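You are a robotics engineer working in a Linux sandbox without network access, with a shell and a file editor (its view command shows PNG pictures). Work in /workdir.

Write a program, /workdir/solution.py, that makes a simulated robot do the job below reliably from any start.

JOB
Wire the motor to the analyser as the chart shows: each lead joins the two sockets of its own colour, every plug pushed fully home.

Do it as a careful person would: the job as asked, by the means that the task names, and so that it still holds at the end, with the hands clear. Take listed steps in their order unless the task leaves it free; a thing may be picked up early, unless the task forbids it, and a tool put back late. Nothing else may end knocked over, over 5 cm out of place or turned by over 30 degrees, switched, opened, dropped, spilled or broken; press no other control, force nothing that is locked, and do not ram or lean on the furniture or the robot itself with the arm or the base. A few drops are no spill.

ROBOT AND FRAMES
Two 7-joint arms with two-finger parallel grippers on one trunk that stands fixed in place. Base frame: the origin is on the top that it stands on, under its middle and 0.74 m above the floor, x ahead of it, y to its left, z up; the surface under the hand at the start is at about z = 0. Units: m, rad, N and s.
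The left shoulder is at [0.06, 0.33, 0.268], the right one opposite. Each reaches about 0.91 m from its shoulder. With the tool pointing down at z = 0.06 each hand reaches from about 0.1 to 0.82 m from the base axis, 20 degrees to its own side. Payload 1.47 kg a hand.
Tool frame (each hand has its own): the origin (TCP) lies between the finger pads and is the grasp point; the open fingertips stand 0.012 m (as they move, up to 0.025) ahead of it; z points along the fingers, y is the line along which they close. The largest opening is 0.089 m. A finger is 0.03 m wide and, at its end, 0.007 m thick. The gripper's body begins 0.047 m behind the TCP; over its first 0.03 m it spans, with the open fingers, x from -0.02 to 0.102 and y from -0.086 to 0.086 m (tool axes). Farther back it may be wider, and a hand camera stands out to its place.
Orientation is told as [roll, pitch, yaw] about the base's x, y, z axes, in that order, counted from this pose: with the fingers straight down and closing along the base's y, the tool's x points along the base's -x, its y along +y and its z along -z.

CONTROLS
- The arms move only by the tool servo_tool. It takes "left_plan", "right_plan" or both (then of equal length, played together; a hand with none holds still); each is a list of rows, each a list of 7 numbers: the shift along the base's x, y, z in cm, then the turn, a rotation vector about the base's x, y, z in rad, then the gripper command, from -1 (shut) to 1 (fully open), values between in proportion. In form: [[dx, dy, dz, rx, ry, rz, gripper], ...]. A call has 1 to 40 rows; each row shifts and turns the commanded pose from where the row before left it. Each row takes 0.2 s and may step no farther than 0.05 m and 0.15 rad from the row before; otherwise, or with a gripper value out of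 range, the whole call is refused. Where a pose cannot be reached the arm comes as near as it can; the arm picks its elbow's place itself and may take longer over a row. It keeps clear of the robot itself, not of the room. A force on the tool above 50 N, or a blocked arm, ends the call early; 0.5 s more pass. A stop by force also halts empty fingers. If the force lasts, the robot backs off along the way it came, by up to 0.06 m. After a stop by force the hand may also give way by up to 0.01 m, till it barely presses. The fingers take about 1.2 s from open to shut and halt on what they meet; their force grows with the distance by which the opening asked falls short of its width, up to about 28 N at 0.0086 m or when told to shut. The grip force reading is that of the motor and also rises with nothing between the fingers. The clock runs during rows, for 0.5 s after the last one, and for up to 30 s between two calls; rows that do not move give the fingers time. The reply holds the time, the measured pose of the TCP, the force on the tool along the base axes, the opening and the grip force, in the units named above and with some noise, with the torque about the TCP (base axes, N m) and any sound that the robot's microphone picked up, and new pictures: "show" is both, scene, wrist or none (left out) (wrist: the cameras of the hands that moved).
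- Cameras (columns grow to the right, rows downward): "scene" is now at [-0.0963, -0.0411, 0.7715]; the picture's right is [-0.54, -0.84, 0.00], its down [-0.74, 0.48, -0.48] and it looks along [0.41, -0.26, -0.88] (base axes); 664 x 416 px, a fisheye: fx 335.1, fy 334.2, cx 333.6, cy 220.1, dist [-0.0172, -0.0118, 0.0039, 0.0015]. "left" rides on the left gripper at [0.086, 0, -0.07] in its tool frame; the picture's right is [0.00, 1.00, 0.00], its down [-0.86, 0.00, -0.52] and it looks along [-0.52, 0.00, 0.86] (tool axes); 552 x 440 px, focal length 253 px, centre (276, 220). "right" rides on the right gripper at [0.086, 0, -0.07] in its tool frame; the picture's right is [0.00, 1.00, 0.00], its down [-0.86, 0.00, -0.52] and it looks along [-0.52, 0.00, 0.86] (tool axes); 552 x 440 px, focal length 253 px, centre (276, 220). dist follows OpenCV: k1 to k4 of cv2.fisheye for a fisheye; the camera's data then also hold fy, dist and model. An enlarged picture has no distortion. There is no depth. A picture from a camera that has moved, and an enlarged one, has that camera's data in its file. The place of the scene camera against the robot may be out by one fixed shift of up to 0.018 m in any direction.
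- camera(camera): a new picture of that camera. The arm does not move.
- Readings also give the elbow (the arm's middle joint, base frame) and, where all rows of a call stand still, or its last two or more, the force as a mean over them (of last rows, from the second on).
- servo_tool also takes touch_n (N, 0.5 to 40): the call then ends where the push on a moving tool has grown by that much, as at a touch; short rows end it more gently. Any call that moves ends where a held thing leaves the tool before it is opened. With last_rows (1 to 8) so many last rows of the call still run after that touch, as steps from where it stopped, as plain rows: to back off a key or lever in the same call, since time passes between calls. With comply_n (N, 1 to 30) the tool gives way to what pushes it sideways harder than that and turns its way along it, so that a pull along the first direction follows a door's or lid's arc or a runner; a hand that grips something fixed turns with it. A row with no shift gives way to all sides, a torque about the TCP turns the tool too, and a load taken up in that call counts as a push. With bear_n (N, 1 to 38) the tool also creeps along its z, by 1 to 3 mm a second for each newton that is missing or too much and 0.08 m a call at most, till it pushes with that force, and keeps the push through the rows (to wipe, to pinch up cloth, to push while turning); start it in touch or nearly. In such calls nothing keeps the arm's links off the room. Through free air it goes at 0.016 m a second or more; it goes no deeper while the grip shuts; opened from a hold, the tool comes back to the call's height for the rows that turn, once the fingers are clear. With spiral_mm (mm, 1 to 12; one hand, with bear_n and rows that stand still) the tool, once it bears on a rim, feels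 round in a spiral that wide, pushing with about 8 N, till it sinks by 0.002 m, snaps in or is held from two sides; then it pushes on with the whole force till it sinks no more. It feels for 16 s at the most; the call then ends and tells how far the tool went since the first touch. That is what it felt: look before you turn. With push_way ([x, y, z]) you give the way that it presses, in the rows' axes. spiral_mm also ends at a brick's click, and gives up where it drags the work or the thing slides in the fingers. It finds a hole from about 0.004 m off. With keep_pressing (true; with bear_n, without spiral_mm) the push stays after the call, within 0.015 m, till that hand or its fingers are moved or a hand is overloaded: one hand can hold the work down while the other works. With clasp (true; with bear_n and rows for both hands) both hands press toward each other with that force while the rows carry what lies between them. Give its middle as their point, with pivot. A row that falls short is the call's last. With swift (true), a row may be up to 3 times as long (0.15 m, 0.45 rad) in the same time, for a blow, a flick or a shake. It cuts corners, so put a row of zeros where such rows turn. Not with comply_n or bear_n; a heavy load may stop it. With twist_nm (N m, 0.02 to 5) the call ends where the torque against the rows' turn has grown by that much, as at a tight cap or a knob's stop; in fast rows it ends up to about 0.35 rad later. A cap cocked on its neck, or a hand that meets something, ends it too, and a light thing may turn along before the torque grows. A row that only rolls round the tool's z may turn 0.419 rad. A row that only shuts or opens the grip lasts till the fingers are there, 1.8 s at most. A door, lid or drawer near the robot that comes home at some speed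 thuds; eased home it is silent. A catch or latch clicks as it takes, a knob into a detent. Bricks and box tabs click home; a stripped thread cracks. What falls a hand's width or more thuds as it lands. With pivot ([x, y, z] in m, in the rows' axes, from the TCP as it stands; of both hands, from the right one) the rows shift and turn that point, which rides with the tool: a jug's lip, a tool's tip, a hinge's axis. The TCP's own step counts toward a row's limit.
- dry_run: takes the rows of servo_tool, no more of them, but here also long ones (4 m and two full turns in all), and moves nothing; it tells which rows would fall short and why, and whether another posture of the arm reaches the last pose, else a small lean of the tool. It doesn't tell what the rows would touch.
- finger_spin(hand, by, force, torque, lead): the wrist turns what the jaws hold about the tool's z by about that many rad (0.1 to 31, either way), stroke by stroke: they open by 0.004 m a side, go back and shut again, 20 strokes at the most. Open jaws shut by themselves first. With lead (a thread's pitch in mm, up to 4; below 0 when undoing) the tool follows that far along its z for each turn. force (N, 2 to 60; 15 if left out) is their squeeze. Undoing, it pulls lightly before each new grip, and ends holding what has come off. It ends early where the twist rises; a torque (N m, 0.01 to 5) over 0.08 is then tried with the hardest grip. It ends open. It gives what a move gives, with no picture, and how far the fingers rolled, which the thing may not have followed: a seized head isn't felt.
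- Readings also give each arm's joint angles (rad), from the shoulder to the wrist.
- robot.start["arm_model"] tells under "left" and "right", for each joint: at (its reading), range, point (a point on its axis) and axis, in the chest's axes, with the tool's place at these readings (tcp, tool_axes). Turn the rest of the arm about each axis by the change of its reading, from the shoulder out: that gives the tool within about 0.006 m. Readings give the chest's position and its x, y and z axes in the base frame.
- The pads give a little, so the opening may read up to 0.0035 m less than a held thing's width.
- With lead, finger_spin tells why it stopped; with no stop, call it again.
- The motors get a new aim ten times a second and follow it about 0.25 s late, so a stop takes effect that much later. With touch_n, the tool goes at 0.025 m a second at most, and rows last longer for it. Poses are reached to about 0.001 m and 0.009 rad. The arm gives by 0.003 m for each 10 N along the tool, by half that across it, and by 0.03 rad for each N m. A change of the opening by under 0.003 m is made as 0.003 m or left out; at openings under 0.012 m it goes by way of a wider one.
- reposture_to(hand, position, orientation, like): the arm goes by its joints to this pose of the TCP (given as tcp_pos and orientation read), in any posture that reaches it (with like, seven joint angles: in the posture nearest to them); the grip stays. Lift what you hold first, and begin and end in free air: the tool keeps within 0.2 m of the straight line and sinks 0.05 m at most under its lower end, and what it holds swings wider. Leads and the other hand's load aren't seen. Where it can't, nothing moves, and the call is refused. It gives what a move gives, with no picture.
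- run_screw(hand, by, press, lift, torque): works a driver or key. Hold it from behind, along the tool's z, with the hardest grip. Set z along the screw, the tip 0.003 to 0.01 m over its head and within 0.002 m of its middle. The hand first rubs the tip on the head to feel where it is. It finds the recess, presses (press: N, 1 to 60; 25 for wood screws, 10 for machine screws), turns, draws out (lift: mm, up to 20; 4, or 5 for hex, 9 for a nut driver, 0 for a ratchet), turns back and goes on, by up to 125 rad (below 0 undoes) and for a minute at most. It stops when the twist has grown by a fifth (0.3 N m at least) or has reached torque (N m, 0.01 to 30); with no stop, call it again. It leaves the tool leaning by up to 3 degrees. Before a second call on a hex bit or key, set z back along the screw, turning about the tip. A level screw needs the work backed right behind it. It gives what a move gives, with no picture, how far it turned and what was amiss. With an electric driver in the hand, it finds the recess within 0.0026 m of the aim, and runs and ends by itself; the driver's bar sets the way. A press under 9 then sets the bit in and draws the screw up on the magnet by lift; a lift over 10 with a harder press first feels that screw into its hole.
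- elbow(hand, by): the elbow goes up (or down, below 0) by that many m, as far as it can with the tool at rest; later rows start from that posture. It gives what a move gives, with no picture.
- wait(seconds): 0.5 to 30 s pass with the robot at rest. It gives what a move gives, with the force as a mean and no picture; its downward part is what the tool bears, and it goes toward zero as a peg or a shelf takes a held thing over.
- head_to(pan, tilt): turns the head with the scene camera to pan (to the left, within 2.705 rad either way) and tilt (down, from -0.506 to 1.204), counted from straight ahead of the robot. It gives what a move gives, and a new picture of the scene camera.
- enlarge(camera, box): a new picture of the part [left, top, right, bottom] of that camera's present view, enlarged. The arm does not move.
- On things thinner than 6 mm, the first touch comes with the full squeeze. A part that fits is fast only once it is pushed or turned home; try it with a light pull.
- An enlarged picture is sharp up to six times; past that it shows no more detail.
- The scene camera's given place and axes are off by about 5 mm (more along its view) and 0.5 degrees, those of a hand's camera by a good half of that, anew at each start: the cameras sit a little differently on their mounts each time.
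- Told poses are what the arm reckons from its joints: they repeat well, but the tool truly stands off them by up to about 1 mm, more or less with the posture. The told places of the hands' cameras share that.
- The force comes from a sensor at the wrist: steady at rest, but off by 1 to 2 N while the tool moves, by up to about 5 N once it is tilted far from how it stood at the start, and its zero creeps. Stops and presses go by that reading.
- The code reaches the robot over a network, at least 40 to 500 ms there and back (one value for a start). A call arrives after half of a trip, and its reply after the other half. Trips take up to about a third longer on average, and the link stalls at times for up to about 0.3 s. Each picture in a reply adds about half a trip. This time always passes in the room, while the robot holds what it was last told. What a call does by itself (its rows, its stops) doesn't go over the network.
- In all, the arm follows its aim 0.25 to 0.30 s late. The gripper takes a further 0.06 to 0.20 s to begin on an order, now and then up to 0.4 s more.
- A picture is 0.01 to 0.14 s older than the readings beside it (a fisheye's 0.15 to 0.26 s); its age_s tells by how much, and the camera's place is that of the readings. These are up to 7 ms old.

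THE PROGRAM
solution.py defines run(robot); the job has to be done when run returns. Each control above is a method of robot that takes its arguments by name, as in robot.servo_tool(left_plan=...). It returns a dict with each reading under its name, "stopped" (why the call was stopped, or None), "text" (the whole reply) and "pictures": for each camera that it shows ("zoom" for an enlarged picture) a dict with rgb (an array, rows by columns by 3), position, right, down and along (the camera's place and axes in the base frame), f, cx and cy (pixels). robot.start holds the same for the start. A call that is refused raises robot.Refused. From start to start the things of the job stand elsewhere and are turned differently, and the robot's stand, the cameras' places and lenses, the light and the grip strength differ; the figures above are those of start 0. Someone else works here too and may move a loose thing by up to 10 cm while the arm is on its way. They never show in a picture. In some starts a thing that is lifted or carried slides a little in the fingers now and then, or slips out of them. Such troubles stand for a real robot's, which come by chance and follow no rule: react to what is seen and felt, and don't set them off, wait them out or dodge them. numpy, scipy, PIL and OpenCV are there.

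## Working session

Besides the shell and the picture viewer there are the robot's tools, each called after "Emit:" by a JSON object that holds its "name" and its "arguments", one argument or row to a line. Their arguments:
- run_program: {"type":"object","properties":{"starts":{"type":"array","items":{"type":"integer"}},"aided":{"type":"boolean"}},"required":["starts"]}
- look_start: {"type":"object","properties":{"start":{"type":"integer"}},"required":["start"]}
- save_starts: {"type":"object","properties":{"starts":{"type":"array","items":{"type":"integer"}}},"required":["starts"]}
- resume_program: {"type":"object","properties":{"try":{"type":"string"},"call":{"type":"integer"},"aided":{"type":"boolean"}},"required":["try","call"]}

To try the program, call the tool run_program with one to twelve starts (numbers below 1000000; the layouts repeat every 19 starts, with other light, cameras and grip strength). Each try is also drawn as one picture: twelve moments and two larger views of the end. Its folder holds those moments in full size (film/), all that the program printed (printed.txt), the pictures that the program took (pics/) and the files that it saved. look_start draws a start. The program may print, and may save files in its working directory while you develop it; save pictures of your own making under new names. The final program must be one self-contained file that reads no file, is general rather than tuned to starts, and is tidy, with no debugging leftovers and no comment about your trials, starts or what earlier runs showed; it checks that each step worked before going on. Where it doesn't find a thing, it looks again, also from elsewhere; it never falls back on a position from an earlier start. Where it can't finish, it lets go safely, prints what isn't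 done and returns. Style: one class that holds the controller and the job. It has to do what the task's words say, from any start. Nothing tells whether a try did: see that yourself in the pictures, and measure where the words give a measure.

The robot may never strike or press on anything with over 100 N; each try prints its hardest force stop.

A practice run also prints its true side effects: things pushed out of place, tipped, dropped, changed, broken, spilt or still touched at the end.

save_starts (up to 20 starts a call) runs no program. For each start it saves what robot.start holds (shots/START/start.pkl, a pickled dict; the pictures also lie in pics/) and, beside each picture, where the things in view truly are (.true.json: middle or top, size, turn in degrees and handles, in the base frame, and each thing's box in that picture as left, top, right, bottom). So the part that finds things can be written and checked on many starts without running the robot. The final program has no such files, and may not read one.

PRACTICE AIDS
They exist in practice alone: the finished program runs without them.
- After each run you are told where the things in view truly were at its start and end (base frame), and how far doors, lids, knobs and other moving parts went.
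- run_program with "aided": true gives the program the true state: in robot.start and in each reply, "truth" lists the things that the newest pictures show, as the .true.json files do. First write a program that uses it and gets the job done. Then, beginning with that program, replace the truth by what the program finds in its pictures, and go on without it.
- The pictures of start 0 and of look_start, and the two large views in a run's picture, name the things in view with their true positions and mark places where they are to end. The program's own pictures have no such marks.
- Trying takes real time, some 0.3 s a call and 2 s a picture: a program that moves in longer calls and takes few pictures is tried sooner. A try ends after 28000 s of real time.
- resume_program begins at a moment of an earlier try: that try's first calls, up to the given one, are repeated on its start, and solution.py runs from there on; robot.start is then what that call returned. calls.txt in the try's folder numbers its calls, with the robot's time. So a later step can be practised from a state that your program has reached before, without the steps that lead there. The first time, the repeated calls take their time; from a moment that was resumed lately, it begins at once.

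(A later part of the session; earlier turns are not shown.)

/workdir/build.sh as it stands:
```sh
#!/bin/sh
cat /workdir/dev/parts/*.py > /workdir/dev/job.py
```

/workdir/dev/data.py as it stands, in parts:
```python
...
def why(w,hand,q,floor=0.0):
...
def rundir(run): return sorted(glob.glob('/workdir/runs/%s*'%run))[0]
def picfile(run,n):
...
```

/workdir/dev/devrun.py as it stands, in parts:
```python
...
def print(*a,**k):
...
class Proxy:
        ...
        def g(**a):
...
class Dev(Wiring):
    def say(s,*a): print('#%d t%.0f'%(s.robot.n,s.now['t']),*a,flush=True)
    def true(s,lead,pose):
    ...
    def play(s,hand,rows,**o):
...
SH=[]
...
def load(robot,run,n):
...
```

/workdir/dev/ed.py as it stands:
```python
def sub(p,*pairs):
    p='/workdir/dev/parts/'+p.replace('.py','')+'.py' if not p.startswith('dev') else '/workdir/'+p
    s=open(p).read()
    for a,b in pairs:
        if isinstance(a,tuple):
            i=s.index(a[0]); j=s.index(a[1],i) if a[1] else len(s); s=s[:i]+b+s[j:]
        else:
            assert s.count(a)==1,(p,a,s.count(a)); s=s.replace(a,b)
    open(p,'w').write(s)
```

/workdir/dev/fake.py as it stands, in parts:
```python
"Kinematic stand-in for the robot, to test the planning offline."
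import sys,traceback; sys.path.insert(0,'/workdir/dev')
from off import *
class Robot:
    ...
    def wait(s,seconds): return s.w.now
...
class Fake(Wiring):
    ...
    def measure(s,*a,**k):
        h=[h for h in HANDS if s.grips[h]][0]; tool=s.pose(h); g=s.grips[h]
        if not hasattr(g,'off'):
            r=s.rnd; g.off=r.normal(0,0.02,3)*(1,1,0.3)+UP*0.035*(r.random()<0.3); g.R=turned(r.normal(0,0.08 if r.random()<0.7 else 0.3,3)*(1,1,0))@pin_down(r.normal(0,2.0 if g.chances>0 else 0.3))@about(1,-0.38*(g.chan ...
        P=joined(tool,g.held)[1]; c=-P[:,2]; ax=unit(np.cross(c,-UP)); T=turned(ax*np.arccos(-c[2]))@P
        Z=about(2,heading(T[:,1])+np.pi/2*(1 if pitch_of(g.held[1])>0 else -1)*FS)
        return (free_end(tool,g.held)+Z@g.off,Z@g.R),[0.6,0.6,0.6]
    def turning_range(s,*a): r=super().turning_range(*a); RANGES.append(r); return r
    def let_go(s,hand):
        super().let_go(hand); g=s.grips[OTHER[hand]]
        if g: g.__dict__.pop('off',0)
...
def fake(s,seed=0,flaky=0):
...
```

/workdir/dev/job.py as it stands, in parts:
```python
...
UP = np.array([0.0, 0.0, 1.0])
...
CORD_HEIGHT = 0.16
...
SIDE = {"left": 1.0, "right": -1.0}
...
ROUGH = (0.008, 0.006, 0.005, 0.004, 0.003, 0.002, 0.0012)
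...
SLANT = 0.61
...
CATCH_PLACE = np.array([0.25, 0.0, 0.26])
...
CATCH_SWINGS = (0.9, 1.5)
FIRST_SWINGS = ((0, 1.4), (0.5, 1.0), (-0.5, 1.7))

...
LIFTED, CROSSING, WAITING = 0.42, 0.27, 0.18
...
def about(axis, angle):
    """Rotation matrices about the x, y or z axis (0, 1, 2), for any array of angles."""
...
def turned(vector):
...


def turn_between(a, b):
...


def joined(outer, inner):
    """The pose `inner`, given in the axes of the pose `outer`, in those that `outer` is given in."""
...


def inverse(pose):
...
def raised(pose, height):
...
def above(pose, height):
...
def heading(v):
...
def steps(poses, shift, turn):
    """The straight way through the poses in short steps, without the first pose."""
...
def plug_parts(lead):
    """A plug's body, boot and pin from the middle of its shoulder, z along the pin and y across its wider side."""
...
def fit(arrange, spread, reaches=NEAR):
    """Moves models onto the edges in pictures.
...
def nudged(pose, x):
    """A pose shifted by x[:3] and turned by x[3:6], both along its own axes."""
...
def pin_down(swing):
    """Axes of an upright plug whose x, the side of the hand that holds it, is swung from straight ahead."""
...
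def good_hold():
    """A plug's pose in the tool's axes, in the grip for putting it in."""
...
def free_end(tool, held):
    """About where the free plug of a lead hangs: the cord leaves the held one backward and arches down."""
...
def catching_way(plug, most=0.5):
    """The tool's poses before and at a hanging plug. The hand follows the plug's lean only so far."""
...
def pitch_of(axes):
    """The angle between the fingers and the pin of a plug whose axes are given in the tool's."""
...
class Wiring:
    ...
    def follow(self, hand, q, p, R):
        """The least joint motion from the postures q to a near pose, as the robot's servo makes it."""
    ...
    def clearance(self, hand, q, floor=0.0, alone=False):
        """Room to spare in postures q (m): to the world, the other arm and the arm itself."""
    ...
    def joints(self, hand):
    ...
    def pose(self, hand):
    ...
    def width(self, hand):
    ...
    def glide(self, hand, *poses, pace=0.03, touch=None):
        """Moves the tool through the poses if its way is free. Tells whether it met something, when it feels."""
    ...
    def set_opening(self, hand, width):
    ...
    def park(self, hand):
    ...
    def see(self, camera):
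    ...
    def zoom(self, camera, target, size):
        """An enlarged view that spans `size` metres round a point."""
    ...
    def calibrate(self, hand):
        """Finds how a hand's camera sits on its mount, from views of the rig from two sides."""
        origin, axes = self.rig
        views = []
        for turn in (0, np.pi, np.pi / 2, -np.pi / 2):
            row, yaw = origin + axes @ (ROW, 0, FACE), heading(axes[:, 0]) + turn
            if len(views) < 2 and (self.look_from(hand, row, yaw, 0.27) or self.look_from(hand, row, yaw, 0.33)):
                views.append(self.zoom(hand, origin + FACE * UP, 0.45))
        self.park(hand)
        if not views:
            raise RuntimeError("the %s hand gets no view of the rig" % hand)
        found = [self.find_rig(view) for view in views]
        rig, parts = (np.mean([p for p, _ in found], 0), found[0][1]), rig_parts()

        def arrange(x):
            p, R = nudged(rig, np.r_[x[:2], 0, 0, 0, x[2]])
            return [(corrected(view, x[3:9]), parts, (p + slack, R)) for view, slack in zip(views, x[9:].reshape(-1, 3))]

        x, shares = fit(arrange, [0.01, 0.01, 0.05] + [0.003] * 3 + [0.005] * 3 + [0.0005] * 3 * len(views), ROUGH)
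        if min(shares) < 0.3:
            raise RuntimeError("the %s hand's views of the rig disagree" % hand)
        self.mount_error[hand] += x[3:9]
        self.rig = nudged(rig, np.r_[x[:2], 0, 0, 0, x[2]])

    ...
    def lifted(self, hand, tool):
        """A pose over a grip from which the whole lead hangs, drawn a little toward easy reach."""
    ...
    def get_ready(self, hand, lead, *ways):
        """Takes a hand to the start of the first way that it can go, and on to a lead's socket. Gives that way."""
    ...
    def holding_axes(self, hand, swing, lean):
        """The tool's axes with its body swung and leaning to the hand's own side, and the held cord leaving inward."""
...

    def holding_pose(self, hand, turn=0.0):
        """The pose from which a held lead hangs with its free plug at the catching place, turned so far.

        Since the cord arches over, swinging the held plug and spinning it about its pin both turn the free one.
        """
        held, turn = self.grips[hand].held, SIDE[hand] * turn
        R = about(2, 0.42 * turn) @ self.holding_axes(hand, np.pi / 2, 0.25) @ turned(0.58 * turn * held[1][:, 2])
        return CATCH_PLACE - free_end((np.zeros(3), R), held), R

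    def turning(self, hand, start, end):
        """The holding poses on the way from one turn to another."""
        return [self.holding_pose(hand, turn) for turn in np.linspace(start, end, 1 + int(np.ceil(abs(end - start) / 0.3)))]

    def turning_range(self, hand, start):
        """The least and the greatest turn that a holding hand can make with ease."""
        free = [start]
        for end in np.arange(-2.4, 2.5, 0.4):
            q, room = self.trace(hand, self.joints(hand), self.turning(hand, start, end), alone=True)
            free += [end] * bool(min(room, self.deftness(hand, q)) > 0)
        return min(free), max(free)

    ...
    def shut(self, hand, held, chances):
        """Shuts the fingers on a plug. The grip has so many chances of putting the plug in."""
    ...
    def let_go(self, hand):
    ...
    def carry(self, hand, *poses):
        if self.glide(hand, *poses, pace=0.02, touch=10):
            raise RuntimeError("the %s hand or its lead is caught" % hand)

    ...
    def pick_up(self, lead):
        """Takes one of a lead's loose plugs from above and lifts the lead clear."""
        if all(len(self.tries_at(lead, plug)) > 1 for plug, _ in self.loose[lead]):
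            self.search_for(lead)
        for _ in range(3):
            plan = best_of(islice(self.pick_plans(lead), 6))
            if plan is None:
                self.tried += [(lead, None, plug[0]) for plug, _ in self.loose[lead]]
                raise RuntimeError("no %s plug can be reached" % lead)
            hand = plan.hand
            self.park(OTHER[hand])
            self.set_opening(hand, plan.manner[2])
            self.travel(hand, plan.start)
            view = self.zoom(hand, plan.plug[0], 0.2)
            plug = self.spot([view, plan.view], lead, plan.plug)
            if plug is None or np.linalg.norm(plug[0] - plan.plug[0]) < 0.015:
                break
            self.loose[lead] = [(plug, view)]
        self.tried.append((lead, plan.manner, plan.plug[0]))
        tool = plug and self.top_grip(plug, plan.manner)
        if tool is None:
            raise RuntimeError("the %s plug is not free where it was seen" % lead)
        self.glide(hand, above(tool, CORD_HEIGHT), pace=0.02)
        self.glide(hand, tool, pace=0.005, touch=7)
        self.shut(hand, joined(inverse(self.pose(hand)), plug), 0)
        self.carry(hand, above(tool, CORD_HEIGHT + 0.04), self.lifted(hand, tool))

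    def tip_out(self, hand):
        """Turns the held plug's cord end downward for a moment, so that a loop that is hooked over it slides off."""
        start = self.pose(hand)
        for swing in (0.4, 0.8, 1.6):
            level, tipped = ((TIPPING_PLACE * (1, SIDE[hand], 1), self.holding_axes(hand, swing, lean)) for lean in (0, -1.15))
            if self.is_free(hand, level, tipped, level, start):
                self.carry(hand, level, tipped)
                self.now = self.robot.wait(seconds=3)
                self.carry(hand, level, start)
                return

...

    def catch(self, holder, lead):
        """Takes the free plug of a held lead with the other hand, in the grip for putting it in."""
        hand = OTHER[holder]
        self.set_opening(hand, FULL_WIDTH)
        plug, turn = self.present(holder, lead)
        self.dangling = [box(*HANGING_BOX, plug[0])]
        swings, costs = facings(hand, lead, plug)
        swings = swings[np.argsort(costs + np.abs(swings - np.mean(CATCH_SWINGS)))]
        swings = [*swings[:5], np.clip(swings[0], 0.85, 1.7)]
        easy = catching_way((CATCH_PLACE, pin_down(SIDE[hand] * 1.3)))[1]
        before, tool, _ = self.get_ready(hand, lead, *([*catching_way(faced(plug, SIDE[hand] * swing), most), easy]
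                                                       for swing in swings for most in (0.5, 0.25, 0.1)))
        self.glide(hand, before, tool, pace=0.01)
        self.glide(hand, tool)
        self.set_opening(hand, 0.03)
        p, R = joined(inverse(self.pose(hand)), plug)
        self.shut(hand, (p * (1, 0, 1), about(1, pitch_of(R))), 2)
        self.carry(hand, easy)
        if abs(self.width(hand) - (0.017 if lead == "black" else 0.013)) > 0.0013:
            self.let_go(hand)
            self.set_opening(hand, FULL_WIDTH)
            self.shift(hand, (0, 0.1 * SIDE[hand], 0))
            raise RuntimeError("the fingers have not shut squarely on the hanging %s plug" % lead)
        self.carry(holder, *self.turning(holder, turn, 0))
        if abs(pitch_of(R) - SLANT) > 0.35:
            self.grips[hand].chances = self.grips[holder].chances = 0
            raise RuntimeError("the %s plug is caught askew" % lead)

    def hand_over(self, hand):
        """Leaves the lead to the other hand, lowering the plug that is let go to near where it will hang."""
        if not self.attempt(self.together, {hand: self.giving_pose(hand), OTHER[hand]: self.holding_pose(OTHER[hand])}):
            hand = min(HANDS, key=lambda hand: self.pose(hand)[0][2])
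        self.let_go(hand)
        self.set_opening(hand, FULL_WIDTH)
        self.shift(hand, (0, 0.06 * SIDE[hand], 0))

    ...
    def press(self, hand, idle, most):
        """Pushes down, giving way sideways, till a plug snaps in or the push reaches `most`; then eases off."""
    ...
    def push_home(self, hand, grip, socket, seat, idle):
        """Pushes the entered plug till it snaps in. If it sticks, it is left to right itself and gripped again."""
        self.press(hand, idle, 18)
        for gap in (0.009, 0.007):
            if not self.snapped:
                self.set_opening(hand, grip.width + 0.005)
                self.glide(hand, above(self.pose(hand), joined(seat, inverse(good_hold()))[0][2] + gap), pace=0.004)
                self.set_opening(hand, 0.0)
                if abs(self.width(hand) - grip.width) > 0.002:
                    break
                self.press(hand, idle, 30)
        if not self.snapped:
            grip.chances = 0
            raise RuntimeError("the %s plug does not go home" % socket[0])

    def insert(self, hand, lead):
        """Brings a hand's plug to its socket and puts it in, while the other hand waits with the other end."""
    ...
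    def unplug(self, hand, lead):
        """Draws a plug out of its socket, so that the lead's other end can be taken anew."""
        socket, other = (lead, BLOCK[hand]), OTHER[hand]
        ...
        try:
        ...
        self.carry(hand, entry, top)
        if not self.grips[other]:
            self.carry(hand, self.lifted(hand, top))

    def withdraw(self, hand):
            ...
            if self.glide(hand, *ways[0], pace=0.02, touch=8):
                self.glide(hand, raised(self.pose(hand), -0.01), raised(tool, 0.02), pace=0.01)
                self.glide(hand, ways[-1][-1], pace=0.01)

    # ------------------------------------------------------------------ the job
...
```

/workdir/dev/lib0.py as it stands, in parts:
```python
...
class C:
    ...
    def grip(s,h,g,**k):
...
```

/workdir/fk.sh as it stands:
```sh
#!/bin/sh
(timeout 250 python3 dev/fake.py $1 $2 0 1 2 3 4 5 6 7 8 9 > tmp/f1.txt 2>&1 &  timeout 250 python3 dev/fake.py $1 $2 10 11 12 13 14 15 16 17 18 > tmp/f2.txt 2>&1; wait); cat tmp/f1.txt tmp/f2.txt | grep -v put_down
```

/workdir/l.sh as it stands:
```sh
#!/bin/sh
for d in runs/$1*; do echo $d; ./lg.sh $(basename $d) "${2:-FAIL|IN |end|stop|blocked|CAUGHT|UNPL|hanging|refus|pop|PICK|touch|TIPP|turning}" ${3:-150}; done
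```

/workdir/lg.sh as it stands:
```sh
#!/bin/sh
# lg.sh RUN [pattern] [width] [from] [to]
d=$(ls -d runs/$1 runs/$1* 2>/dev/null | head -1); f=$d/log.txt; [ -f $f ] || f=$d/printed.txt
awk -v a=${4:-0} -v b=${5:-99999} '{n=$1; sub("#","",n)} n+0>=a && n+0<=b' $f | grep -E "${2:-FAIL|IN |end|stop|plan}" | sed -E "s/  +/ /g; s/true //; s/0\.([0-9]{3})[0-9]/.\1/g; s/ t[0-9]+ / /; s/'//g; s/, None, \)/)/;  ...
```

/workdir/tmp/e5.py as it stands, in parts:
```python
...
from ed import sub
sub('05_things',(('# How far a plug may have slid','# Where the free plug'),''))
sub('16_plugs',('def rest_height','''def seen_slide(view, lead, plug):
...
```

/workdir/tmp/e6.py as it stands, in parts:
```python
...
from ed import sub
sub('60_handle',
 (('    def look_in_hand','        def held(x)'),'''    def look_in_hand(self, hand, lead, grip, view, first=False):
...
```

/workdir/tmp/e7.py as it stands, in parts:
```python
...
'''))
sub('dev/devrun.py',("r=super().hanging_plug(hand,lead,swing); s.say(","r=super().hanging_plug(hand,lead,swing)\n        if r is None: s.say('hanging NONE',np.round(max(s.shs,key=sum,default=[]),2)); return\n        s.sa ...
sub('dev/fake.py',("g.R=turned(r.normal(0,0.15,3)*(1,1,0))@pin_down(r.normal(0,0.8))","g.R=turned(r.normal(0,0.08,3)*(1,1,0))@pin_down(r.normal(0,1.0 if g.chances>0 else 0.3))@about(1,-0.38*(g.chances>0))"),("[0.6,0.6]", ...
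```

```bash
cd /workdir; python3 - <<'E'
import sys; sys.path.insert(0,'/workdir/dev')
from ed import sub
sub('55_plan',(('    def holding_pose','    def turning(self'),'''    def holding_pose(self, hand, turn=0.0):
        """The pose from which a held lead hangs with its free plug at the catching place, turned so far."""
        R = about(0, -0.34 * SIDE[hand]) @ self.holding_axes(hand, np.pi / 2 + turn, 0)
        return CATCH_PLACE - free_end((np.zeros(3), R), self.grips[hand].held), R

'''),("np.arange(-2.4, 2.5, 0.4)","np.arange(-3.2, 2.1, 0.4)"))
sub('05_things',("FIRST_SWINGS = ((0, 1.4), (0.5, 1.0), (-0.5, 1.7))","FIRST_SWINGS = ((0, 1.4), (-0.6, 1.0), (0.3, 1.7))"))
sub('58_lead',("""        if self.glide(hand, *poses, pace=0.02, touch=10):
""","""        start = self.pose(hand)
        if self.glide(hand, *poses, pace=0.02, touch=10):
            self.glide(hand, steps([self.pose(hand), start], 0.03, 0.3)[0], touch=10)
"""),
("        self.carry(hand, above(tool, CORD_HEIGHT + 0.04), self.lifted(hand, tool))\n","        self.carry(hand, above(tool, CORD_HEIGHT + 0.04))\n"),
("""            self.park(hand)
            self.get_ready(holder, lead if""","""            self.park(hand)
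            if self.pose(holder)[0][2] < LIFTED - 0.01:
                self.carry(holder, self.lifted(holder, self.pose(holder)))
            self.get_ready(holder, lead if"""),
(("        self.glide(hand, before, tool, pace=0.01)","        self.shut(hand, (p * (1, 0, 1)"),'''        self.glide(hand, before, tool, pace=0.01)
        p, R = self.close_in(hand, lead, plug, tool)
'''),
("    def catch(self, holder, lead):",'''    def close_in(self, hand, lead, plug, tool):
        """Sets the open fingers round a hanging plug, and gives its pose in the tool's axes.

        If the hand has pushed the cord, it is laid flatter.
        """
        self.opening[hand] = 0.045
        for flatter in (0, 0.2, 0.2):
            tilt = turned(-flatter * tool[1][:, 1])
            tool = plug[0] + tilt @ (tool[0] - plug[0]), tilt @ tool[1]
            self.glide(hand, tool, pace=0.005)
            self.now = self.robot.wait(seconds=2)
            view = self.zoom(hand, plug[0] + 0.01 * UP, 0.1)
            x, (share,) = fit(lambda x: [(view, plug_parts(lead), nudged(plug, x))],
                              [0.006, 0.006, 0.002, 0.08, 0.08, 0.05], ROUGH[2:])
            if share > 0.3 and np.linalg.norm(x[:2]) < 0.0045:
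                break
        self.opening[hand] = 0.03
        self.glide(hand, (tool[0] + x[:3] * (share > 0.3), tool[1]), pace=0.003)
        return joined(inverse(self.pose(hand)), nudged(plug, x * (share > 0.3)))

    def catch(self, holder, lead):'''),
("        if abs(pitch_of(R) - SLANT) > 0.35:","        if not -0.35 < pitch_of(R) - SLANT < 0.16:"))
sub('60_handle',("""        if not self.grips[other]:
            self.carry(hand, self.lifted(hand, top))
""",""),
("""                self.glide(hand, raised(self.pose(hand), -0.01), raised(tool, 0.02), pace=0.01)
                self.glide(hand, ways[-1][-1], pace=0.01)
""","""                self.glide(hand, raised(tool, 0.025), pace=0.01, touch=15)
                self.glide(hand, ways[-1][-1], pace=0.01, touch=20)
"""),
(("        for gap in (0.009, 0.007):","        if not self.snapped:\n            grip.chances = 0"),'''        for gap in (0.009, 0.007):
            if not self.snapped:
                p, R = raised(joined(seat, inverse(good_hold())), gap)
                self.set_opening(hand, grip.width + 0.005)
                self.glide(hand, (p + R[:, 1] * (R[:, 1] @ (self.pose(hand)[0] - p)), R), pace=0.004, touch=8)
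                self.set_opening(hand, 0.0)
                if abs(self.width(hand) - grip.width) > 0.002:
                    self.let_go(hand)
                    break
                self.press(hand, idle, 30)
'''))
sub('dev/fake.py',(("        P=joined(tool,g.held)[1]; c=","        return (free_end"),"        Z=about(2,heading(tool[1][:,0]))\n"),
("    def let_go(s,hand):","    def close_in(s,hand,lead,plug,tool): return joined(inverse(s.pose(hand)),plug)\n    def let_go(s,hand):"))
sub('dev/devrun.py',("    def hand_over(s","""    def close_in(s,hand,lead,plug,tool):
        r=super().close_in(hand,lead,plug,tool); P=joined(s.pose(hand),r); s.say('close',((P[0]-plug[0])*1000).round(1),np.round(SH[-1],2),'flat%.2f'%np.linalg.norm(turn_between(tool[1],s.pose(hand)[1])),s.true(lead,P)); return r
    def hand_over(s"""))
E
./build.sh; sed -i 's/|turning}/|turning|close}/' l.sh; sed -n '/^def nudged/,/^def /p' dev/parts/14_vision.py; python3 -c "
import sys; sys.path.insert(0,'dev')
from job import *
p,R=catching_way((np.zeros(3),pin_down(1.3)))[1]; print(R[:,2], (turned(-0.2*R[:,1])@R)[:,2])"; ./fk.sh 0 0 | grep -v "in 8"
```

```text
def nudged(pose, x):
    """A pose shifted by x[:3] and turned by x[3:6], both along its own axes."""
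    return pose[0] + pose[1] @ x[:3], pose[1] @ turned(x[3:6])


def stencil(res, *patches):
[-0.15324137 -0.55199113 -0.81964802] [-0.19374597 -0.69789284 -0.68949843]
     1 bla:the black plug is caught ask[catch]
     2 bla:the arm's way is not free[insert together] l wall4:-9@1.0
     1 bla:the black plug is caught ask[catch]
17 in 6 calls 398 far 0.305 big 2.0 9s
     2 bla:the arm's way is not free[insert] l jump:-6@0.4
     1 bla:no free way for the arm[catch get_ready travel]
     2 bla:the arm's way is not free[insert] l plug7:40@1.0
     1 bla:the black plug is caught ask[catch]
```

```bash
cd /workdir; python3 - <<'E'
import sys; sys.path.insert(0,'/workdir/dev')
from ed import sub
sub('58_lead',("""        self.opening[hand] = 0.03
        self.glide(hand, (tool[0] + x[:3] * (share > 0.3), tool[1]), pace=0.003)
        return joined(inverse(self.pose(hand)), nudged(plug, x * (share > 0.3)))
""","""        seen = nudged(plug, x) if share > 0.3 else plug
        self.opening[hand] = 0.03
        self.glide(hand, (tool[0] + seen[0] - plug[0], tool[1]), pace=0.003)
        return joined(inverse(self.pose(hand)), seen)
"""))
E
./build.sh
```

```text
(no output)
```

Emit:
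{"name": "resume_program", "arguments": {
  "try": "037_start41",
  "call": 579,
  "aided": true
}}

```text
start 41: the program ran to its end; ended at 1600 s after 247 calls; force stops 0; side effects: none; picture: runs/043_start41/film.png
truly, at the start (base frame, m): blue phase lead middle [0.409, -0.269, 0.003]; blue phase plug middle [0.317, -0.213, 0.006], turned 69.0 degrees; blue phase plug middle [0.302, -0.252, 0.006], turned 69.0 degrees; yellow phase lead middle [0.446, 0.405, 0.003]; yellow phase plug middle [0.338, 0.412, 0.006], turned 98.0 degrees; yellow phase plug middle [0.343, 0.37, 0.006], turned 98.0 degrees; orange phase lead middle [0.383, 0.21, 0.02]; orange phase plug middle [0.346, 0.253, 0.006], turned 56.0 degrees; orange phase plug middle [0.323, 0.218, 0.006], turned 56.0 degrees; sensor lead middle [0.36, -0.365, 0.003]; sensor plug middle [0.275, -0.301, 0.006], turned 64.0 degrees; sensor plug middle [0.257, -0.339, 0.006], turned 64.0 degrees; wiring chart middle [0.531, 0.077, 0.133], turned -88.0 degrees; motor test rig middle [0.25, 0.013, 0.027], turned -91.0 degrees
truly, at the end (base frame, m): blue phase lead middle [0.222, 0.044, 0.079]; blue phase plug middle [0.216, 0.138, 0.055], turned -61.0 degrees; blue phase plug middle [0.214, -0.05, 0.055], turned -89.0 degrees; yellow phase lead middle [0.215, 0.022, 0.066]; yellow phase plug middle [0.216, 0.108, 0.055], turned -89.0 degrees; yellow phase plug middle [0.213, -0.08, 0.055], turned -124.0 degrees; orange phase lead middle [0.167, -0.024, 0.114]; orange phase plug middle [0.215, 0.078, 0.056], turned -115.0 degrees; orange phase plug middle [0.213, -0.11, 0.055], turned -136.0 degrees; sensor lead middle [0.15, 0.024, 0.094]; sensor plug middle [0.213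, -0.018, 0.058], turned -92.0 degrees; sensor plug middle [0.215, 0.045, 0.058], turned -90.0 degrees; wiring chart middle [0.531, 0.077, 0.133], turned -88.0 degrees
```

```bash
cd /workdir; ./l.sh 043 "" 170
```

```text
runs/043_start41
#591 hanging NONE []
#599 hanging NONE []
#603 TIPPED left [-.003 -.333 -.942]
#604 FAIL the orange plug is not seen hanging at the catching place [advance, catch, present]
#617 hanging [-46. -29. -5.] tilt27 to177 x14 [0.72 0.68 0.74] | err [-1.6 -0.9 -1.2] yaw239 tilt63
#623 close [-0.8 1.4 1.6] [0.87] flat0.01 | err [-2.5 0.9 0.5] yaw239 tilt63
#627 CAUGHT right w.013 [-12.0 0.0 30.9] b37.3 | err [-1.6 1.2 -0.5] yaw233 tilt89
#657 hanging [ 1. -16. 37.] tilt25 to94 x106 [0.72 0.78 0.71] | err [-2.6 -0.2 -0.7] yaw-35 tilt65
#658 turning -0.60 -> -1.25
#667 hanging [ 1. -16. 37.] tilt25 to94 x106 [0.8 0.79 0.7 ] | err [-2.4 0.2 -0.5] yaw-35 tilt65
#668 turning -1.25 -> -1.90
#677 hanging [ 2. -15. 38.] tilt25 to93 x106 [0.76 0.78 0.67] | err [-2.1 0.4 -0.4] yaw-35 tilt65
#684 close [ 0.3 0.1 -0.2] [0.73] flat0.00 | err [-1.8 0.5 -0.6] yaw-35 tilt65
 #686 stop: stopped in row 10 (left hand): the arm was blocked (forearm on something outside); the commanded pose is now t
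#686 touch 10 [.252 .008 .291] [ 0.4 -1.5 -0.7]
#686 FAIL stopped in row 10 (left hand): the arm was blocked (forearm on something outside); the commanded pose is now the measured one [advance, catch, carry, glide]
#771 IN (orange, motor) | err [-1. -0.8 -2. ] yaw-26 tilt89
#818 IN (orange, analyser) | err [ 0.2 -1.8 -1. ] yaw-46 tilt89
#826 end 8 {yellow: 0, black: 0, blue: 0, orange: 2}
```

```bash
cd /workdir; sed -n 655,690p runs/043_start41/calls.txt | tr '\n' ';'; ls runs/043_start41/film; python3 - <<'E'
import cv2,glob,numpy as np,sys
sys.path.insert(0,'/workdir/dev')
from data import *
N=[int(l.split()[0]) for l in open(rundir('043')+'/calls.txt') if l.split()[3]=='camera']
print([n for n in N if n>630])
ims=[cv2.imread(picfile('043',n)) for n in N if 640<n<700][:3]
cv2.imwrite('/workdir/tmp/m.png',np.hstack(ims))
E
```

```text
655 1288.1 s enlarge;656 1290.3 s servo_tool;657 1290.5 s enlarge;658 1292.8 s reposture_to;659 1295.3 s servo_tool;660 1297.2 s reposture_to;661 1307.0 s wait;662 1308.0 s servo_tool;663 1308.3 s enlarge;664 1310.0 s servo_tool;665 1310.3 s enlarge;666 1312.5 s servo_tool;667 1312.8 s enlarge;668 1315.8 s reposture_to;669 1318.1 s servo_tool;670 1320.7 s reposture_to;671 1330.5 s wait;672 1331.5 s servo_tool;673 1331.8 s enlarge;674 1333.4 s servo_tool;675 1333.7 s enlarge;676 1335.8 s servo_tool;677 1336.1 s enlarge;678 1339.8 s reposture_to;679 1341.7 s reposture_to;680 1345.7 s servo_tool;681 1347.3 s servo_tool;682 1350.1 s wait;683 1350.3 s enlarge;684 1351.5 s servo_tool;685 1353.3 s servo_tool;686 1357.9 s servo_tool;687 1358.2 s camera;688 1359.6 s wait;689 1359.9 s camera;690 1362.8 s servo_tool;00_1116s.png
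01_1119s.png
02_1188s.png
03_1188s.png
04_1190s.png
05_1264s.png
06_1332s.png
07_1360s.png
08_1432s.png
09_1510s.png
10_1598s.png
11_1600s.png
[644, 687, 689, 777]
```

View /workdir/tmp/m.png

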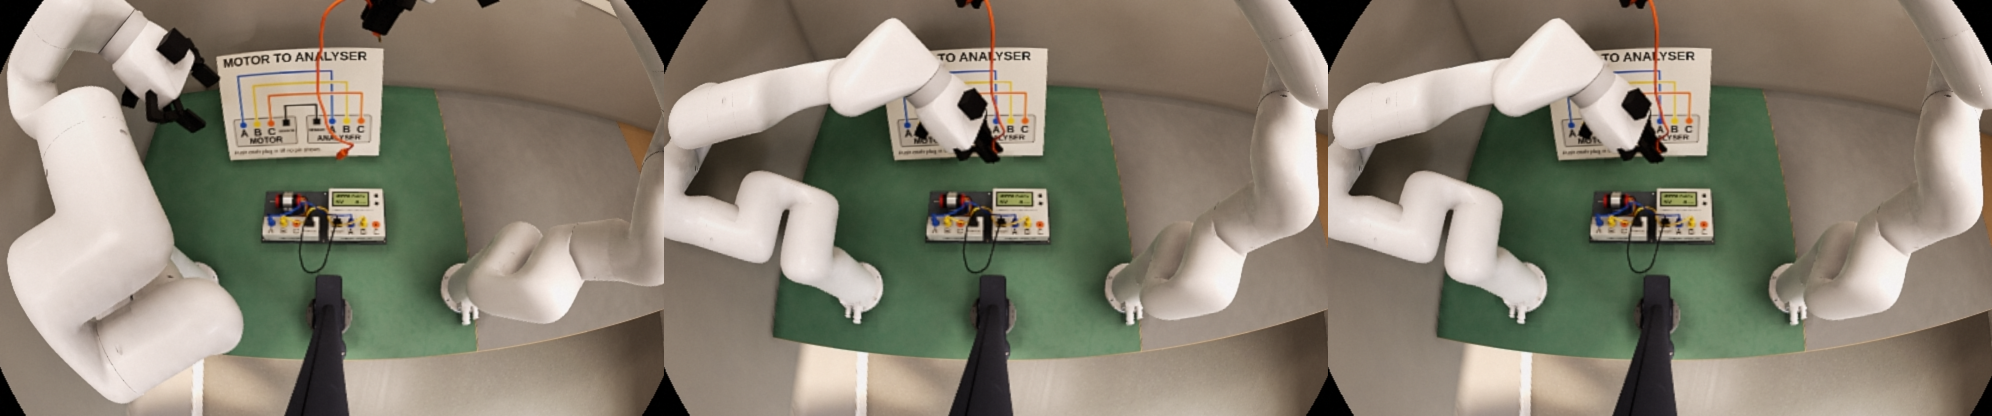

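```bash
cd /workdir; cat > tmp/t43.py <<'E'
import sys; sys.path.insert(0,'/workdir/dev')
from off import *
import pickle,glob
for f in sorted(glob.glob('/workdir/runs/043*/s*.pkl'))[3:5]:
    st,now=pickle.load(open(f,'rb')); w=Wiring.__new__(Wiring); w.__dict__.update(st); w.now=now
    print(f[-9:],now['t'])
    for h in HANDS: print(h,w.joints(h).round(2),w.pose(h)[0].round(3),w.pose(h)[1][:,0].round(2),w.pose(h)[1][:,2].round(2),now[h+'_elbow'],why(w,h,w.joints(h)))
    for t in (0,-0.6,-1.25,-1.9): p,R=w.holding_pose('right',t); print(t,p.round(3),R[:,0].round(2),R[:,2].round(2))
print([ (b[0].round(3),b[2].round(3)) for b in w.room[3:]]); print(w.room[3][1].round(3))
E
python3 tmp/t43.py; sed -n '/def survey/,/^    def [a-z_]*(self/p' dev/parts/45_survey.py | head -5; grep -n "def " dev/parts/45_survey.py
```

```text
s0643.pkl 1264.0
left [ 2.29  1.03 -2.82  2.18  0.8   2.18  1.25] [0.25 0.19 0.43] [-0.    0.88 -0.48] [-0.01 -0.48 -0.88] [-0.0772, 0.1499, 0.461] ('q3', np.float64(0.02884950000000002))
right [ 0.79 -0.44 -0.02  1.52  0.25  1.8   2.42] [ 0.25  -0.062  0.571] [ 0.   -0.94 -0.34] [-0.    0.34 -0.94] [0.0081, -0.3849, 0.5559] ('q7', np.float64(0.08854950000000003))
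0 [ 0.25  -0.062  0.571] [-0.   -0.94 -0.33] [ 0.    0.33 -0.94]
-0.6 [ 0.296 -0.034  0.573] [ 0.56 -0.78 -0.28] [ 0.    0.33 -0.94]
-1.25 [0.301 0.001 0.577] [ 0.95 -0.3  -0.11] [ 0.    0.33 -0.94]
-1.9 [0.288 0.024 0.583] [0.95 0.3  0.11] [ 0.    0.33 -0.94]
s0688.pkl 1359.6
left [-1.59  0.8   2.48  2.59  0.02  0.82  2.24] [0.253 0.009 0.292] [ 0.23  0.79 -0.57] [-0.16 -0.55 -0.82] [0.0891, 0.5111, 0.503] ('wall4', np.float64(-0.035884482761124145))
right [ 1.05 -0.12 -0.16  1.2   0.2   1.8   0.63] [0.289 0.024 0.583] [0.95 0.31 0.1 ] [-0.    0.33 -0.94] [0.0761, -0.32, 0.565] ('arm', np.float64(0.07115208550857449))
0 [ 0.25  -0.062  0.571] [-0.   -0.94 -0.33] [ 0.    0.33 -0.94]
-0.6 [ 0.296 -0.034  0.573] [ 0.56 -0.78 -0.28] [ 0.    0.33 -0.94]
-1.25 [0.301 0.001 0.577] [ 0.95 -0.3  -0.11] [ 0.    0.33 -0.94]
-1.9 [0.288 0.024 0.583] [0.95 0.3  0.11] [ 0.    0.33 -0.94]
[(array([1.868, 0.   , 0.5  ]), array([1.132, 2.   , 1.5  ])), (array([0.  , 1.79, 0.5 ]), array([2.  , 1.21, 1.5 ])), (array([0.537, 0.075, 0.115]), array([0.05 , 0.21 , 0.142]))]
[[ 1. -0.  0.]
 [ 0.  1.  0.]
 [ 0.  0.  1.]]
    def survey(self):
        """Clears the view, finds the bench, sets the cameras right and reads the sockets' colours."""
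        side = max((self.balls("left", self.joints("left"))[:, 1] + BALL_RADIUS).max(), 0.47) + 0.025
        self.room = self.room[:len(POST_BOXES)] + [box((-2, side, -1), (2, 3, 2))]
        for hand in HANDS:
4:    def find_room(self, view):
25:    def find_rig(self, view):
42:    def fit_rig(self, views, rig, reaches=NEAR):
49:    def calibrate(self, hand):
63:        def arrange(x):
73:    def overview(self, x=0.24):
79:    def survey(self):
101:    def read_sockets(self, views):
```

```bash
cd /workdir; cat > solution.py <<'E'
import sys; sys.path.insert(0,'/workdir/dev'); import devrun
from devrun import *
def run(robot):
    w=load(robot,'043_start41',643); w.park('left'); t0=0
    for t in (0,-0.4,-0.8,-1.2,-1.6,-2.0,-2.4,-2.8,-2.0,-1.2,-0.4,0.4):
        w.carry('right',*w.turning('right',t0,t)); t0=t
        for k in range(2):
            w.now=w.robot.wait(seconds=4); w.see('scene')
            T=[x for x in w.robot.truth if x['name'].startswith('orange') and 'plug' in x['name']]
            print(t,[(np.round(x['centre'],3).tolist(),x['yaw'],x['tilt']) for x in T])
E
```

```text
(no output)
```

Emit:
{"name": "resume_program", "arguments": {
  "try": "043_start41",
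  "call": 643,
  "aided": true
}}

```text
start 41: the program ran to its end; ended at 1422 s after 63 calls; force stops 0; side effects: c lead is still touched; picture: runs/044_start41/film.png
truly, at the start (base frame, m): blue phase lead middle [0.409, -0.269, 0.003]; blue phase plug middle [0.317, -0.213, 0.006], turned 69.0 degrees; blue phase plug middle [0.302, -0.252, 0.006], turned 69.0 degrees; yellow phase lead middle [0.446, 0.405, 0.003]; yellow phase plug middle [0.338, 0.412, 0.006], turned 98.0 degrees; yellow phase plug middle [0.343, 0.37, 0.006], turned 98.0 degrees; orange phase lead middle [0.383, 0.21, 0.02]; orange phase plug middle [0.346, 0.253, 0.006], turned 56.0 degrees; orange phase plug middle [0.323, 0.218, 0.006], turned 56.0 degrees; sensor lead middle [0.36, -0.365, 0.003]; sensor plug middle [0.275, -0.301, 0.006], turned 64.0 degrees; sensor plug middle [0.257, -0.339, 0.006], turned 64.0 degrees; wiring chart middle [0.531, 0.077, 0.133], turned -88.0 degrees; motor test rig middle [0.25, 0.013, 0.027], turned -91.0 degrees
truly, at the end (base frame, m): blue phase lead middle [0.229, 0.043, 0.08]; blue phase plug middle [0.216, 0.138, 0.055], turned -62.0 degrees; blue phase plug middle [0.214, -0.05, 0.055], turned -88.0 degrees; yellow phase lead middle [0.219, 0.02, 0.068]; yellow phase plug middle [0.215, 0.108, 0.055], turned -83.0 degrees; yellow phase plug middle [0.213, -0.08, 0.055], turned -124.0 degrees; orange phase lead middle [0.214, 0.008, 0.475]; orange phase plug middle [0.207, -0.008, 0.309], turned -176.0 degrees; orange phase plug middle [0.212, -0.043, 0.549], turned 114.0 degrees; sensor lead middle [0.151, 0.025, 0.102]; sensor plug middle [0.214, -0.018, 0.058], turned -92.0 degrees; sensor plug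 middle [0.215, 0.046, 0.058], turned -90.0 degrees; wiring chart middle [0.531, 0.077, 0.133], turned -88.0 degrees
```

```bash
cd /workdir; cat runs/044*/log.txt
```

```text
0 [([0.226, -0.023, 0.31], -155.0, 26), ([0.25, -0.059, 0.548], 131.0, 17)]
0 [([0.226, -0.023, 0.31], -155.0, 26), ([0.25, -0.059, 0.548], 131.0, 17)]
-0.4 [([0.248, -0.024, 0.308], -134.0, 25), ([0.289, -0.043, 0.548], 152.0, 20)]
-0.4 [([0.248, -0.024, 0.308], -134.0, 25), ([0.289, -0.043, 0.548], 152.0, 20)]
-0.8 [([0.248, -0.024, 0.308], -134.0, 25), ([0.305, -0.018, 0.551], 173.0, 27)]
-0.8 [([0.248, -0.024, 0.308], -134.0, 25), ([0.305, -0.018, 0.551], 173.0, 27)]
-1.2 [([0.248, -0.024, 0.308], -134.0, 25), ([0.306, 0.004, 0.555], -165.0, 34)]
-1.2 [([0.248, -0.024, 0.308], -134.0, 25), ([0.306, 0.004, 0.555], -165.0, 34)]
-1.6 [([0.248, -0.024, 0.308], -134.0, 25), ([0.301, 0.023, 0.559], -140.0, 42)]
-1.6 [([0.248, -0.024, 0.308], -134.0, 25), ([0.301, 0.023, 0.559], -140.0, 42)]
-2.0 [([0.248, -0.024, 0.308], -134.0, 25), ([0.291, 0.036, 0.563], -114.0, 48)]
-2.0 [([0.248, -0.024, 0.308], -134.0, 25), ([0.291, 0.036, 0.563], -113.0, 48)]
-2.4 [([0.266, -0.007, 0.294], -42.0, 26), ([0.278, 0.046, 0.567], -83.0, 53)]
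-2.4 [([0.266, -0.007, 0.294], -42.0, 26), ([0.278, 0.046, 0.567], -83.0, 53)]
-2.8 [([0.27, -0.003, 0.292], -22.0, 26), ([0.264, 0.051, 0.568], -55.0, 56)]
-2.8 [([0.27, -0.003, 0.292], -22.0, 26), ([0.264, 0.051, 0.568], -54.0, 56)]
-2.0 [([0.268, -0.004, 0.296], -57.0, 25), ([0.291, 0.036, 0.563], -112.0, 48)]
-2.0 [([0.268, -0.004, 0.296], -57.0, 25), ([0.291, 0.036, 0.563], -112.0, 48)]
-1.2 [([0.268, -0.004, 0.296], -57.0, 25), ([0.306, 0.006, 0.555], -163.0, 34)]
-1.2 [([0.268, -0.004, 0.296], -57.0, 25), ([0.306, 0.006, 0.555], -163.0, 34)]
-0.4 [([0.255, -0.023, 0.306], -131.0, 26), ([0.289, -0.044, 0.548], 154.0, 20)]
-0.4 [([0.255, -0.023, 0.306], -131.0, 26), ([0.289, -0.044, 0.548], 154.0, 20)]
0.4 [([0.207, -0.008, 0.309], -176.0, 26), ([0.212, -0.043, 0.549], 114.0, 20)]
0.4 [([0.207, -0.008, 0.309], -176.0, 26), ([0.212, -0.043, 0.549], 114.0, 20)]
```

```bash
cd /workdir; cat > solution.py <<'E'
import sys; sys.path.insert(0,'/workdir/dev'); import devrun
from devrun import *
def run(robot):
    w=load(robot,'043_start41',643); w.park('left')
    def show(t):
        w.see('scene'); T=[x for x in w.robot.truth if x['name'].startswith('orange') and 'plug' in x['name']]
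        print(t,[(np.round(x['centre'],3).tolist(),x['yaw']) for x in T])
    for d,n in (((0,0,-0.01),5),((0,0,0.01),5),((0,-0.015,0),6),((0,0.015,0),6)):
        w.now=w.robot.wait(seconds=12); show('rest')
        for k in range(n):
            p,R=w.pose('right'); w.carry('right',(p+d,R)); show(d)
    t0=0
    for t in (-0.7,-1.4,-0.7):
        w.now=w.robot.wait(seconds=12); show('rest')
        w.glide('right',*w.turning('right',t0,t),pace=0.04); t0=t; show(t)
E
```

```text
(no output)
```

Emit:
{"name": "resume_program", "arguments": {
  "try": "043_start41",
  "call": 643,
  "aided": true
}}

```text
start 41: the program ran to its end; ended at 1409 s after 67 calls; force stops 0; side effects: c lead is still touched; picture: runs/045_start41/film.png
truly, at the start (base frame, m): blue phase lead middle [0.409, -0.269, 0.003]; blue phase plug middle [0.317, -0.213, 0.006], turned 69.0 degrees; blue phase plug middle [0.302, -0.252, 0.006], turned 69.0 degrees; yellow phase lead middle [0.446, 0.405, 0.003]; yellow phase plug middle [0.338, 0.412, 0.006], turned 98.0 degrees; yellow phase plug middle [0.343, 0.37, 0.006], turned 98.0 degrees; orange phase lead middle [0.383, 0.21, 0.02]; orange phase plug middle [0.346, 0.253, 0.006], turned 56.0 degrees; orange phase plug middle [0.323, 0.218, 0.006], turned 56.0 degrees; sensor lead middle [0.36, -0.365, 0.003]; sensor plug middle [0.275, -0.301, 0.006], turned 64.0 degrees; sensor plug middle [0.257, -0.339, 0.006], turned 64.0 degrees; wiring chart middle [0.531, 0.077, 0.133], turned -88.0 degrees; motor test rig middle [0.25, 0.013, 0.027], turned -91.0 degrees
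truly, at the end (base frame, m): blue phase lead middle [0.229, 0.043, 0.08]; blue phase plug middle [0.216, 0.138, 0.055], turned -62.0 degrees; blue phase plug middle [0.214, -0.05, 0.055], turned -88.0 degrees; yellow phase lead middle [0.219, 0.02, 0.068]; yellow phase plug middle [0.215, 0.108, 0.055], turned -83.0 degrees; yellow phase plug middle [0.213, -0.08, 0.055], turned -124.0 degrees; orange phase lead middle [0.254, -0.004, 0.465]; orange phase plug middle [0.262, -0.021, 0.297], turned -125.0 degrees; orange phase plug middle [0.303, -0.024, 0.55], turned 170.0 degrees; sensor lead middle [0.151, 0.025, 0.102]; sensor plug middle [0.214, -0.018, 0.058], turned -92.0 degrees; sensor plug middle [0.215, 0.046, 0.058], turned -90.0 degrees; wiring chart middle [0.531, 0.077, 0.133], turned -88.0 degrees
```

```bash
cd /workdir; cat runs/045*/log.txt
```

```text
rest [([0.226, -0.023, 0.31], -155.0), ([0.25, -0.059, 0.547], 132.0)]
(0, 0, -0.01) [([0.226, -0.023, 0.31], -155.0), ([0.251, -0.058, 0.538], 132.0)]
(0, 0, -0.01) [([0.226, -0.023, 0.31], -155.0), ([0.25, -0.059, 0.528], 132.0)]
(0, 0, -0.01) [([0.226, -0.023, 0.31], -155.0), ([0.25, -0.059, 0.517], 132.0)]
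(0, 0, -0.01) [([0.226, -0.023, 0.31], -155.0), ([0.25, -0.059, 0.508], 132.0)]
(0, 0, -0.01) [([0.229, -0.035, 0.265], -143.0), ([0.251, -0.059, 0.498], 132.0)]
rest [([0.227, -0.031, 0.26], -153.0), ([0.251, -0.059, 0.498], 132.0)]
(0, 0, 0.01) [([0.227, -0.031, 0.26], -153.0), ([0.25, -0.059, 0.507], 132.0)]
(0, 0, 0.01) [([0.227, -0.031, 0.26], -153.0), ([0.25, -0.059, 0.518], 132.0)]
(0, 0, 0.01) [([0.227, -0.031, 0.26], -153.0), ([0.25, -0.059, 0.527], 132.0)]
(0, 0, 0.01) [([0.23, -0.037, 0.297], -154.0), ([0.25, -0.059, 0.537], 132.0)]
(0, 0, 0.01) [([0.228, -0.034, 0.3], -160.0), ([0.25, -0.059, 0.547], 132.0)]
rest [([0.228, -0.033, 0.3], -160.0), ([0.25, -0.059, 0.547], 133.0)]
(0, -0.015, 0) [([0.228, -0.033, 0.3], -160.0), ([0.25, -0.074, 0.548], 133.0)]
(0, -0.015, 0) [([0.228, -0.043, 0.299], -163.0), ([0.25, -0.088, 0.547], 133.0)]
(0, -0.015, 0) [([0.227, -0.064, 0.3], -162.0), ([0.25, -0.104, 0.548], 133.0)]
(0, -0.015, 0) [([0.227, -0.082, 0.3], -162.0), ([0.25, -0.119, 0.547], 133.0)]
(0, -0.015, 0) [([0.227, -0.097, 0.3], -162.0), ([0.25, -0.134, 0.548], 133.0)]
(0, -0.015, 0) [([0.227, -0.112, 0.3], -161.0), ([0.25, -0.149, 0.547], 133.0)]
rest [([0.227, -0.12, 0.3], -160.0), ([0.25, -0.149, 0.547], 133.0)]
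(0, 0.015, 0) [([0.227, -0.12, 0.3], -160.0), ([0.25, -0.133, 0.548], 133.0)]
(0, 0.015, 0) [([0.227, -0.11, 0.302], -157.0), ([0.25, -0.119, 0.547], 133.0)]
(0, 0.015, 0) [([0.227, -0.09, 0.302], -157.0), ([0.25, -0.104, 0.548], 133.0)]
(0, 0.015, 0) [([0.227, -0.074, 0.302], -157.0), ([0.25, -0.089, 0.547], 133.0)]
(0, 0.015, 0) [([0.227, -0.059, 0.302], -157.0), ([0.25, -0.074, 0.548], 133.0)]
(0, 0.015, 0) [([0.227, -0.044, 0.302], -157.0), ([0.25, -0.058, 0.547], 133.0)]
rest [([0.227, -0.037, 0.301], -158.0), ([0.25, -0.058, 0.547], 134.0)]
-0.7 [([0.251, -0.027, 0.298], -128.0), ([0.303, -0.024, 0.551], 169.0)]
rest [([0.262, -0.021, 0.297], -125.0), ([0.303, -0.024, 0.551], 169.0)]
-1.4 [([0.262, -0.021, 0.297], -125.0), ([0.304, 0.015, 0.556], -152.0)]
rest [([0.262, -0.021, 0.297], -125.0), ([0.304, 0.015, 0.557], -152.0)]
-0.7 [([0.262, -0.021, 0.297], -125.0), ([0.303, -0.024, 0.55], 170.0)]
```

```bash
cd /workdir; cat > solution.py <<'E'
import sys; sys.path.insert(0,'/workdir/dev'); import devrun
from devrun import *
import data
def run(robot):
    w=load(robot,'043_start41',685); w.opening['left']=0; w.opening['right']=0
    h='left'; print(w.limits[h].T)
    easy = catching_way((CATCH_PLACE, pin_down(SIDE[h] * 1.3)))[1]
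    q=w.joints(h); print(q,w.pose(h)[0],w.pose(h)[1][:,0],data.why(w,h,q))
    for P in steps([w.pose(h),easy],0.02,0.14):
        q=w.follow(h,q,*P)
        p,R=w.pose(h); r=w.play(h,[np.r_[P[0]-p,turn_between(R,P[1])]])
        print(q.round(2),'%.3f'%w.clearance(h,q),w.joints(h).round(2),'%.3f'%w.clearance(h,w.joints(h)))
        if w.clearance(h,w.joints(h))<-0.012: break
E
```

```text
(no output)
```

Emit:
{"name": "resume_program", "arguments": {
  "try": "043_start41",
  "call": 685,
  "aided": true
}}

```text
start 41: the program ran to its end; ended at 1364 s after 9 calls; force stops 0; side effects: c lead is still touched; c lead is still touched; picture: runs/046_start41/film.png
truly, at the start (base frame, m): blue phase lead middle [0.409, -0.269, 0.003]; blue phase plug middle [0.317, -0.213, 0.006], turned 69.0 degrees; blue phase plug middle [0.302, -0.252, 0.006], turned 69.0 degrees; yellow phase lead middle [0.446, 0.405, 0.003]; yellow phase plug middle [0.338, 0.412, 0.006], turned 98.0 degrees; yellow phase plug middle [0.343, 0.37, 0.006], turned 98.0 degrees; orange phase lead middle [0.383, 0.21, 0.02]; orange phase plug middle [0.346, 0.253, 0.006], turned 56.0 degrees; orange phase plug middle [0.323, 0.218, 0.006], turned 56.0 degrees; sensor lead middle [0.36, -0.365, 0.003]; sensor plug middle [0.275, -0.301, 0.006], turned 64.0 degrees; sensor plug middle [0.257, -0.339, 0.006], turned 64.0 degrees; wiring chart middle [0.531, 0.077, 0.133], turned -88.0 degrees; motor test rig middle [0.25, 0.013, 0.027], turned -91.0 degrees
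truly, at the end (base frame, m): blue phase lead middle [0.229, 0.043, 0.08]; blue phase plug middle [0.216, 0.138, 0.055], turned -62.0 degrees; blue phase plug middle [0.214, -0.05, 0.055], turned -88.0 degrees; yellow phase lead middle [0.219, 0.02, 0.068]; yellow phase plug middle [0.215, 0.108, 0.055], turned -83.0 degrees; yellow phase plug middle [0.213, -0.08, 0.055], turned -124.0 degrees; orange phase lead middle [0.237, -0.004, 0.456]; orange phase plug middle [0.25, -0.003, 0.274], turned -48.0 degrees; orange phase plug middle [0.294, 0.033, 0.562], turned -119.0 degrees; sensor lead middle [0.151, 0.025, 0.102]; sensor plug middle [0.214, -0.018, 0.058], turned -92.0 degrees; sensor plug middle [0.215, 0.046, 0.058], turned -90.0 degrees; motor test rig middle [0.25, 0.013, 0.027], turned -91.0 degrees; wiring chart middle [0.531, 0.077, 0.133], turned -88.0 degrees
```

```bash
cd /workdir; cat runs/046*/log.txt
```

```text
[[-3.0543 -2.0246 -3.0543 -0.0524 -3.0543 -1.6581 -3.0543]
 [ 3.0543  2.0595  3.0543  3.1591  3.0543  3.1067  3.0543]]
[0.106 0.527 1.056 1.396 0.031 2.035 1.309] [ 0.2639 -0.0273  0.3256] [ 0.8026  0.1691 -0.572 ] ('arm', np.float64(0.006466677877149649))
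[-0.02  0.41  1.07  1.53  0.12  1.92  1.32] 0.004 [-0.01  0.41  1.06  1.53  0.13  1.92  1.32] 0.004
[-0.15  0.28  1.09  1.66  0.23  1.82  1.31] 0.002 [-0.13  0.27  1.07  1.66  0.24  1.82  1.31] 0.000
[-0.27  0.12  1.1   1.78  0.37  1.74  1.28] 0.001 [-0.24  0.11  1.06  1.77  0.37  1.74  1.27] -0.002
[-0.37 -0.07  1.07  1.88  0.53  1.7   1.22] 0.003 [-0.92  0.24  1.79  1.91  0.3   1.59  1.44] 0.019
[-0.4  -0.25  1.    1.99  0.68  1.69  1.18] -0.001 [-1.13  0.37  2.02  2.03  0.24  1.44  1.59] 0.025
[-0.39 -0.4   0.92  2.09  0.8   1.67  1.18] 0.003 [-1.26  0.48  2.16  2.16  0.2   1.3   1.72] 0.038
[-0.36 -0.53  0.84  2.19  0.89  1.64  1.21] 0.014 [-1.36  0.56  2.26  2.26  0.17  1.19  1.84] 0.025
[-0.33 -0.65  0.79  2.29  0.98  1.61  1.25] 0.031 [-1.48  0.65  2.37  2.39  0.13  1.05  1.96] -0.002
[-0.31 -0.77  0.74  2.39  1.06  1.57  1.31] 0.048 [-1.56  0.7   2.45  2.49  0.11  0.94  2.07] -0.017
```

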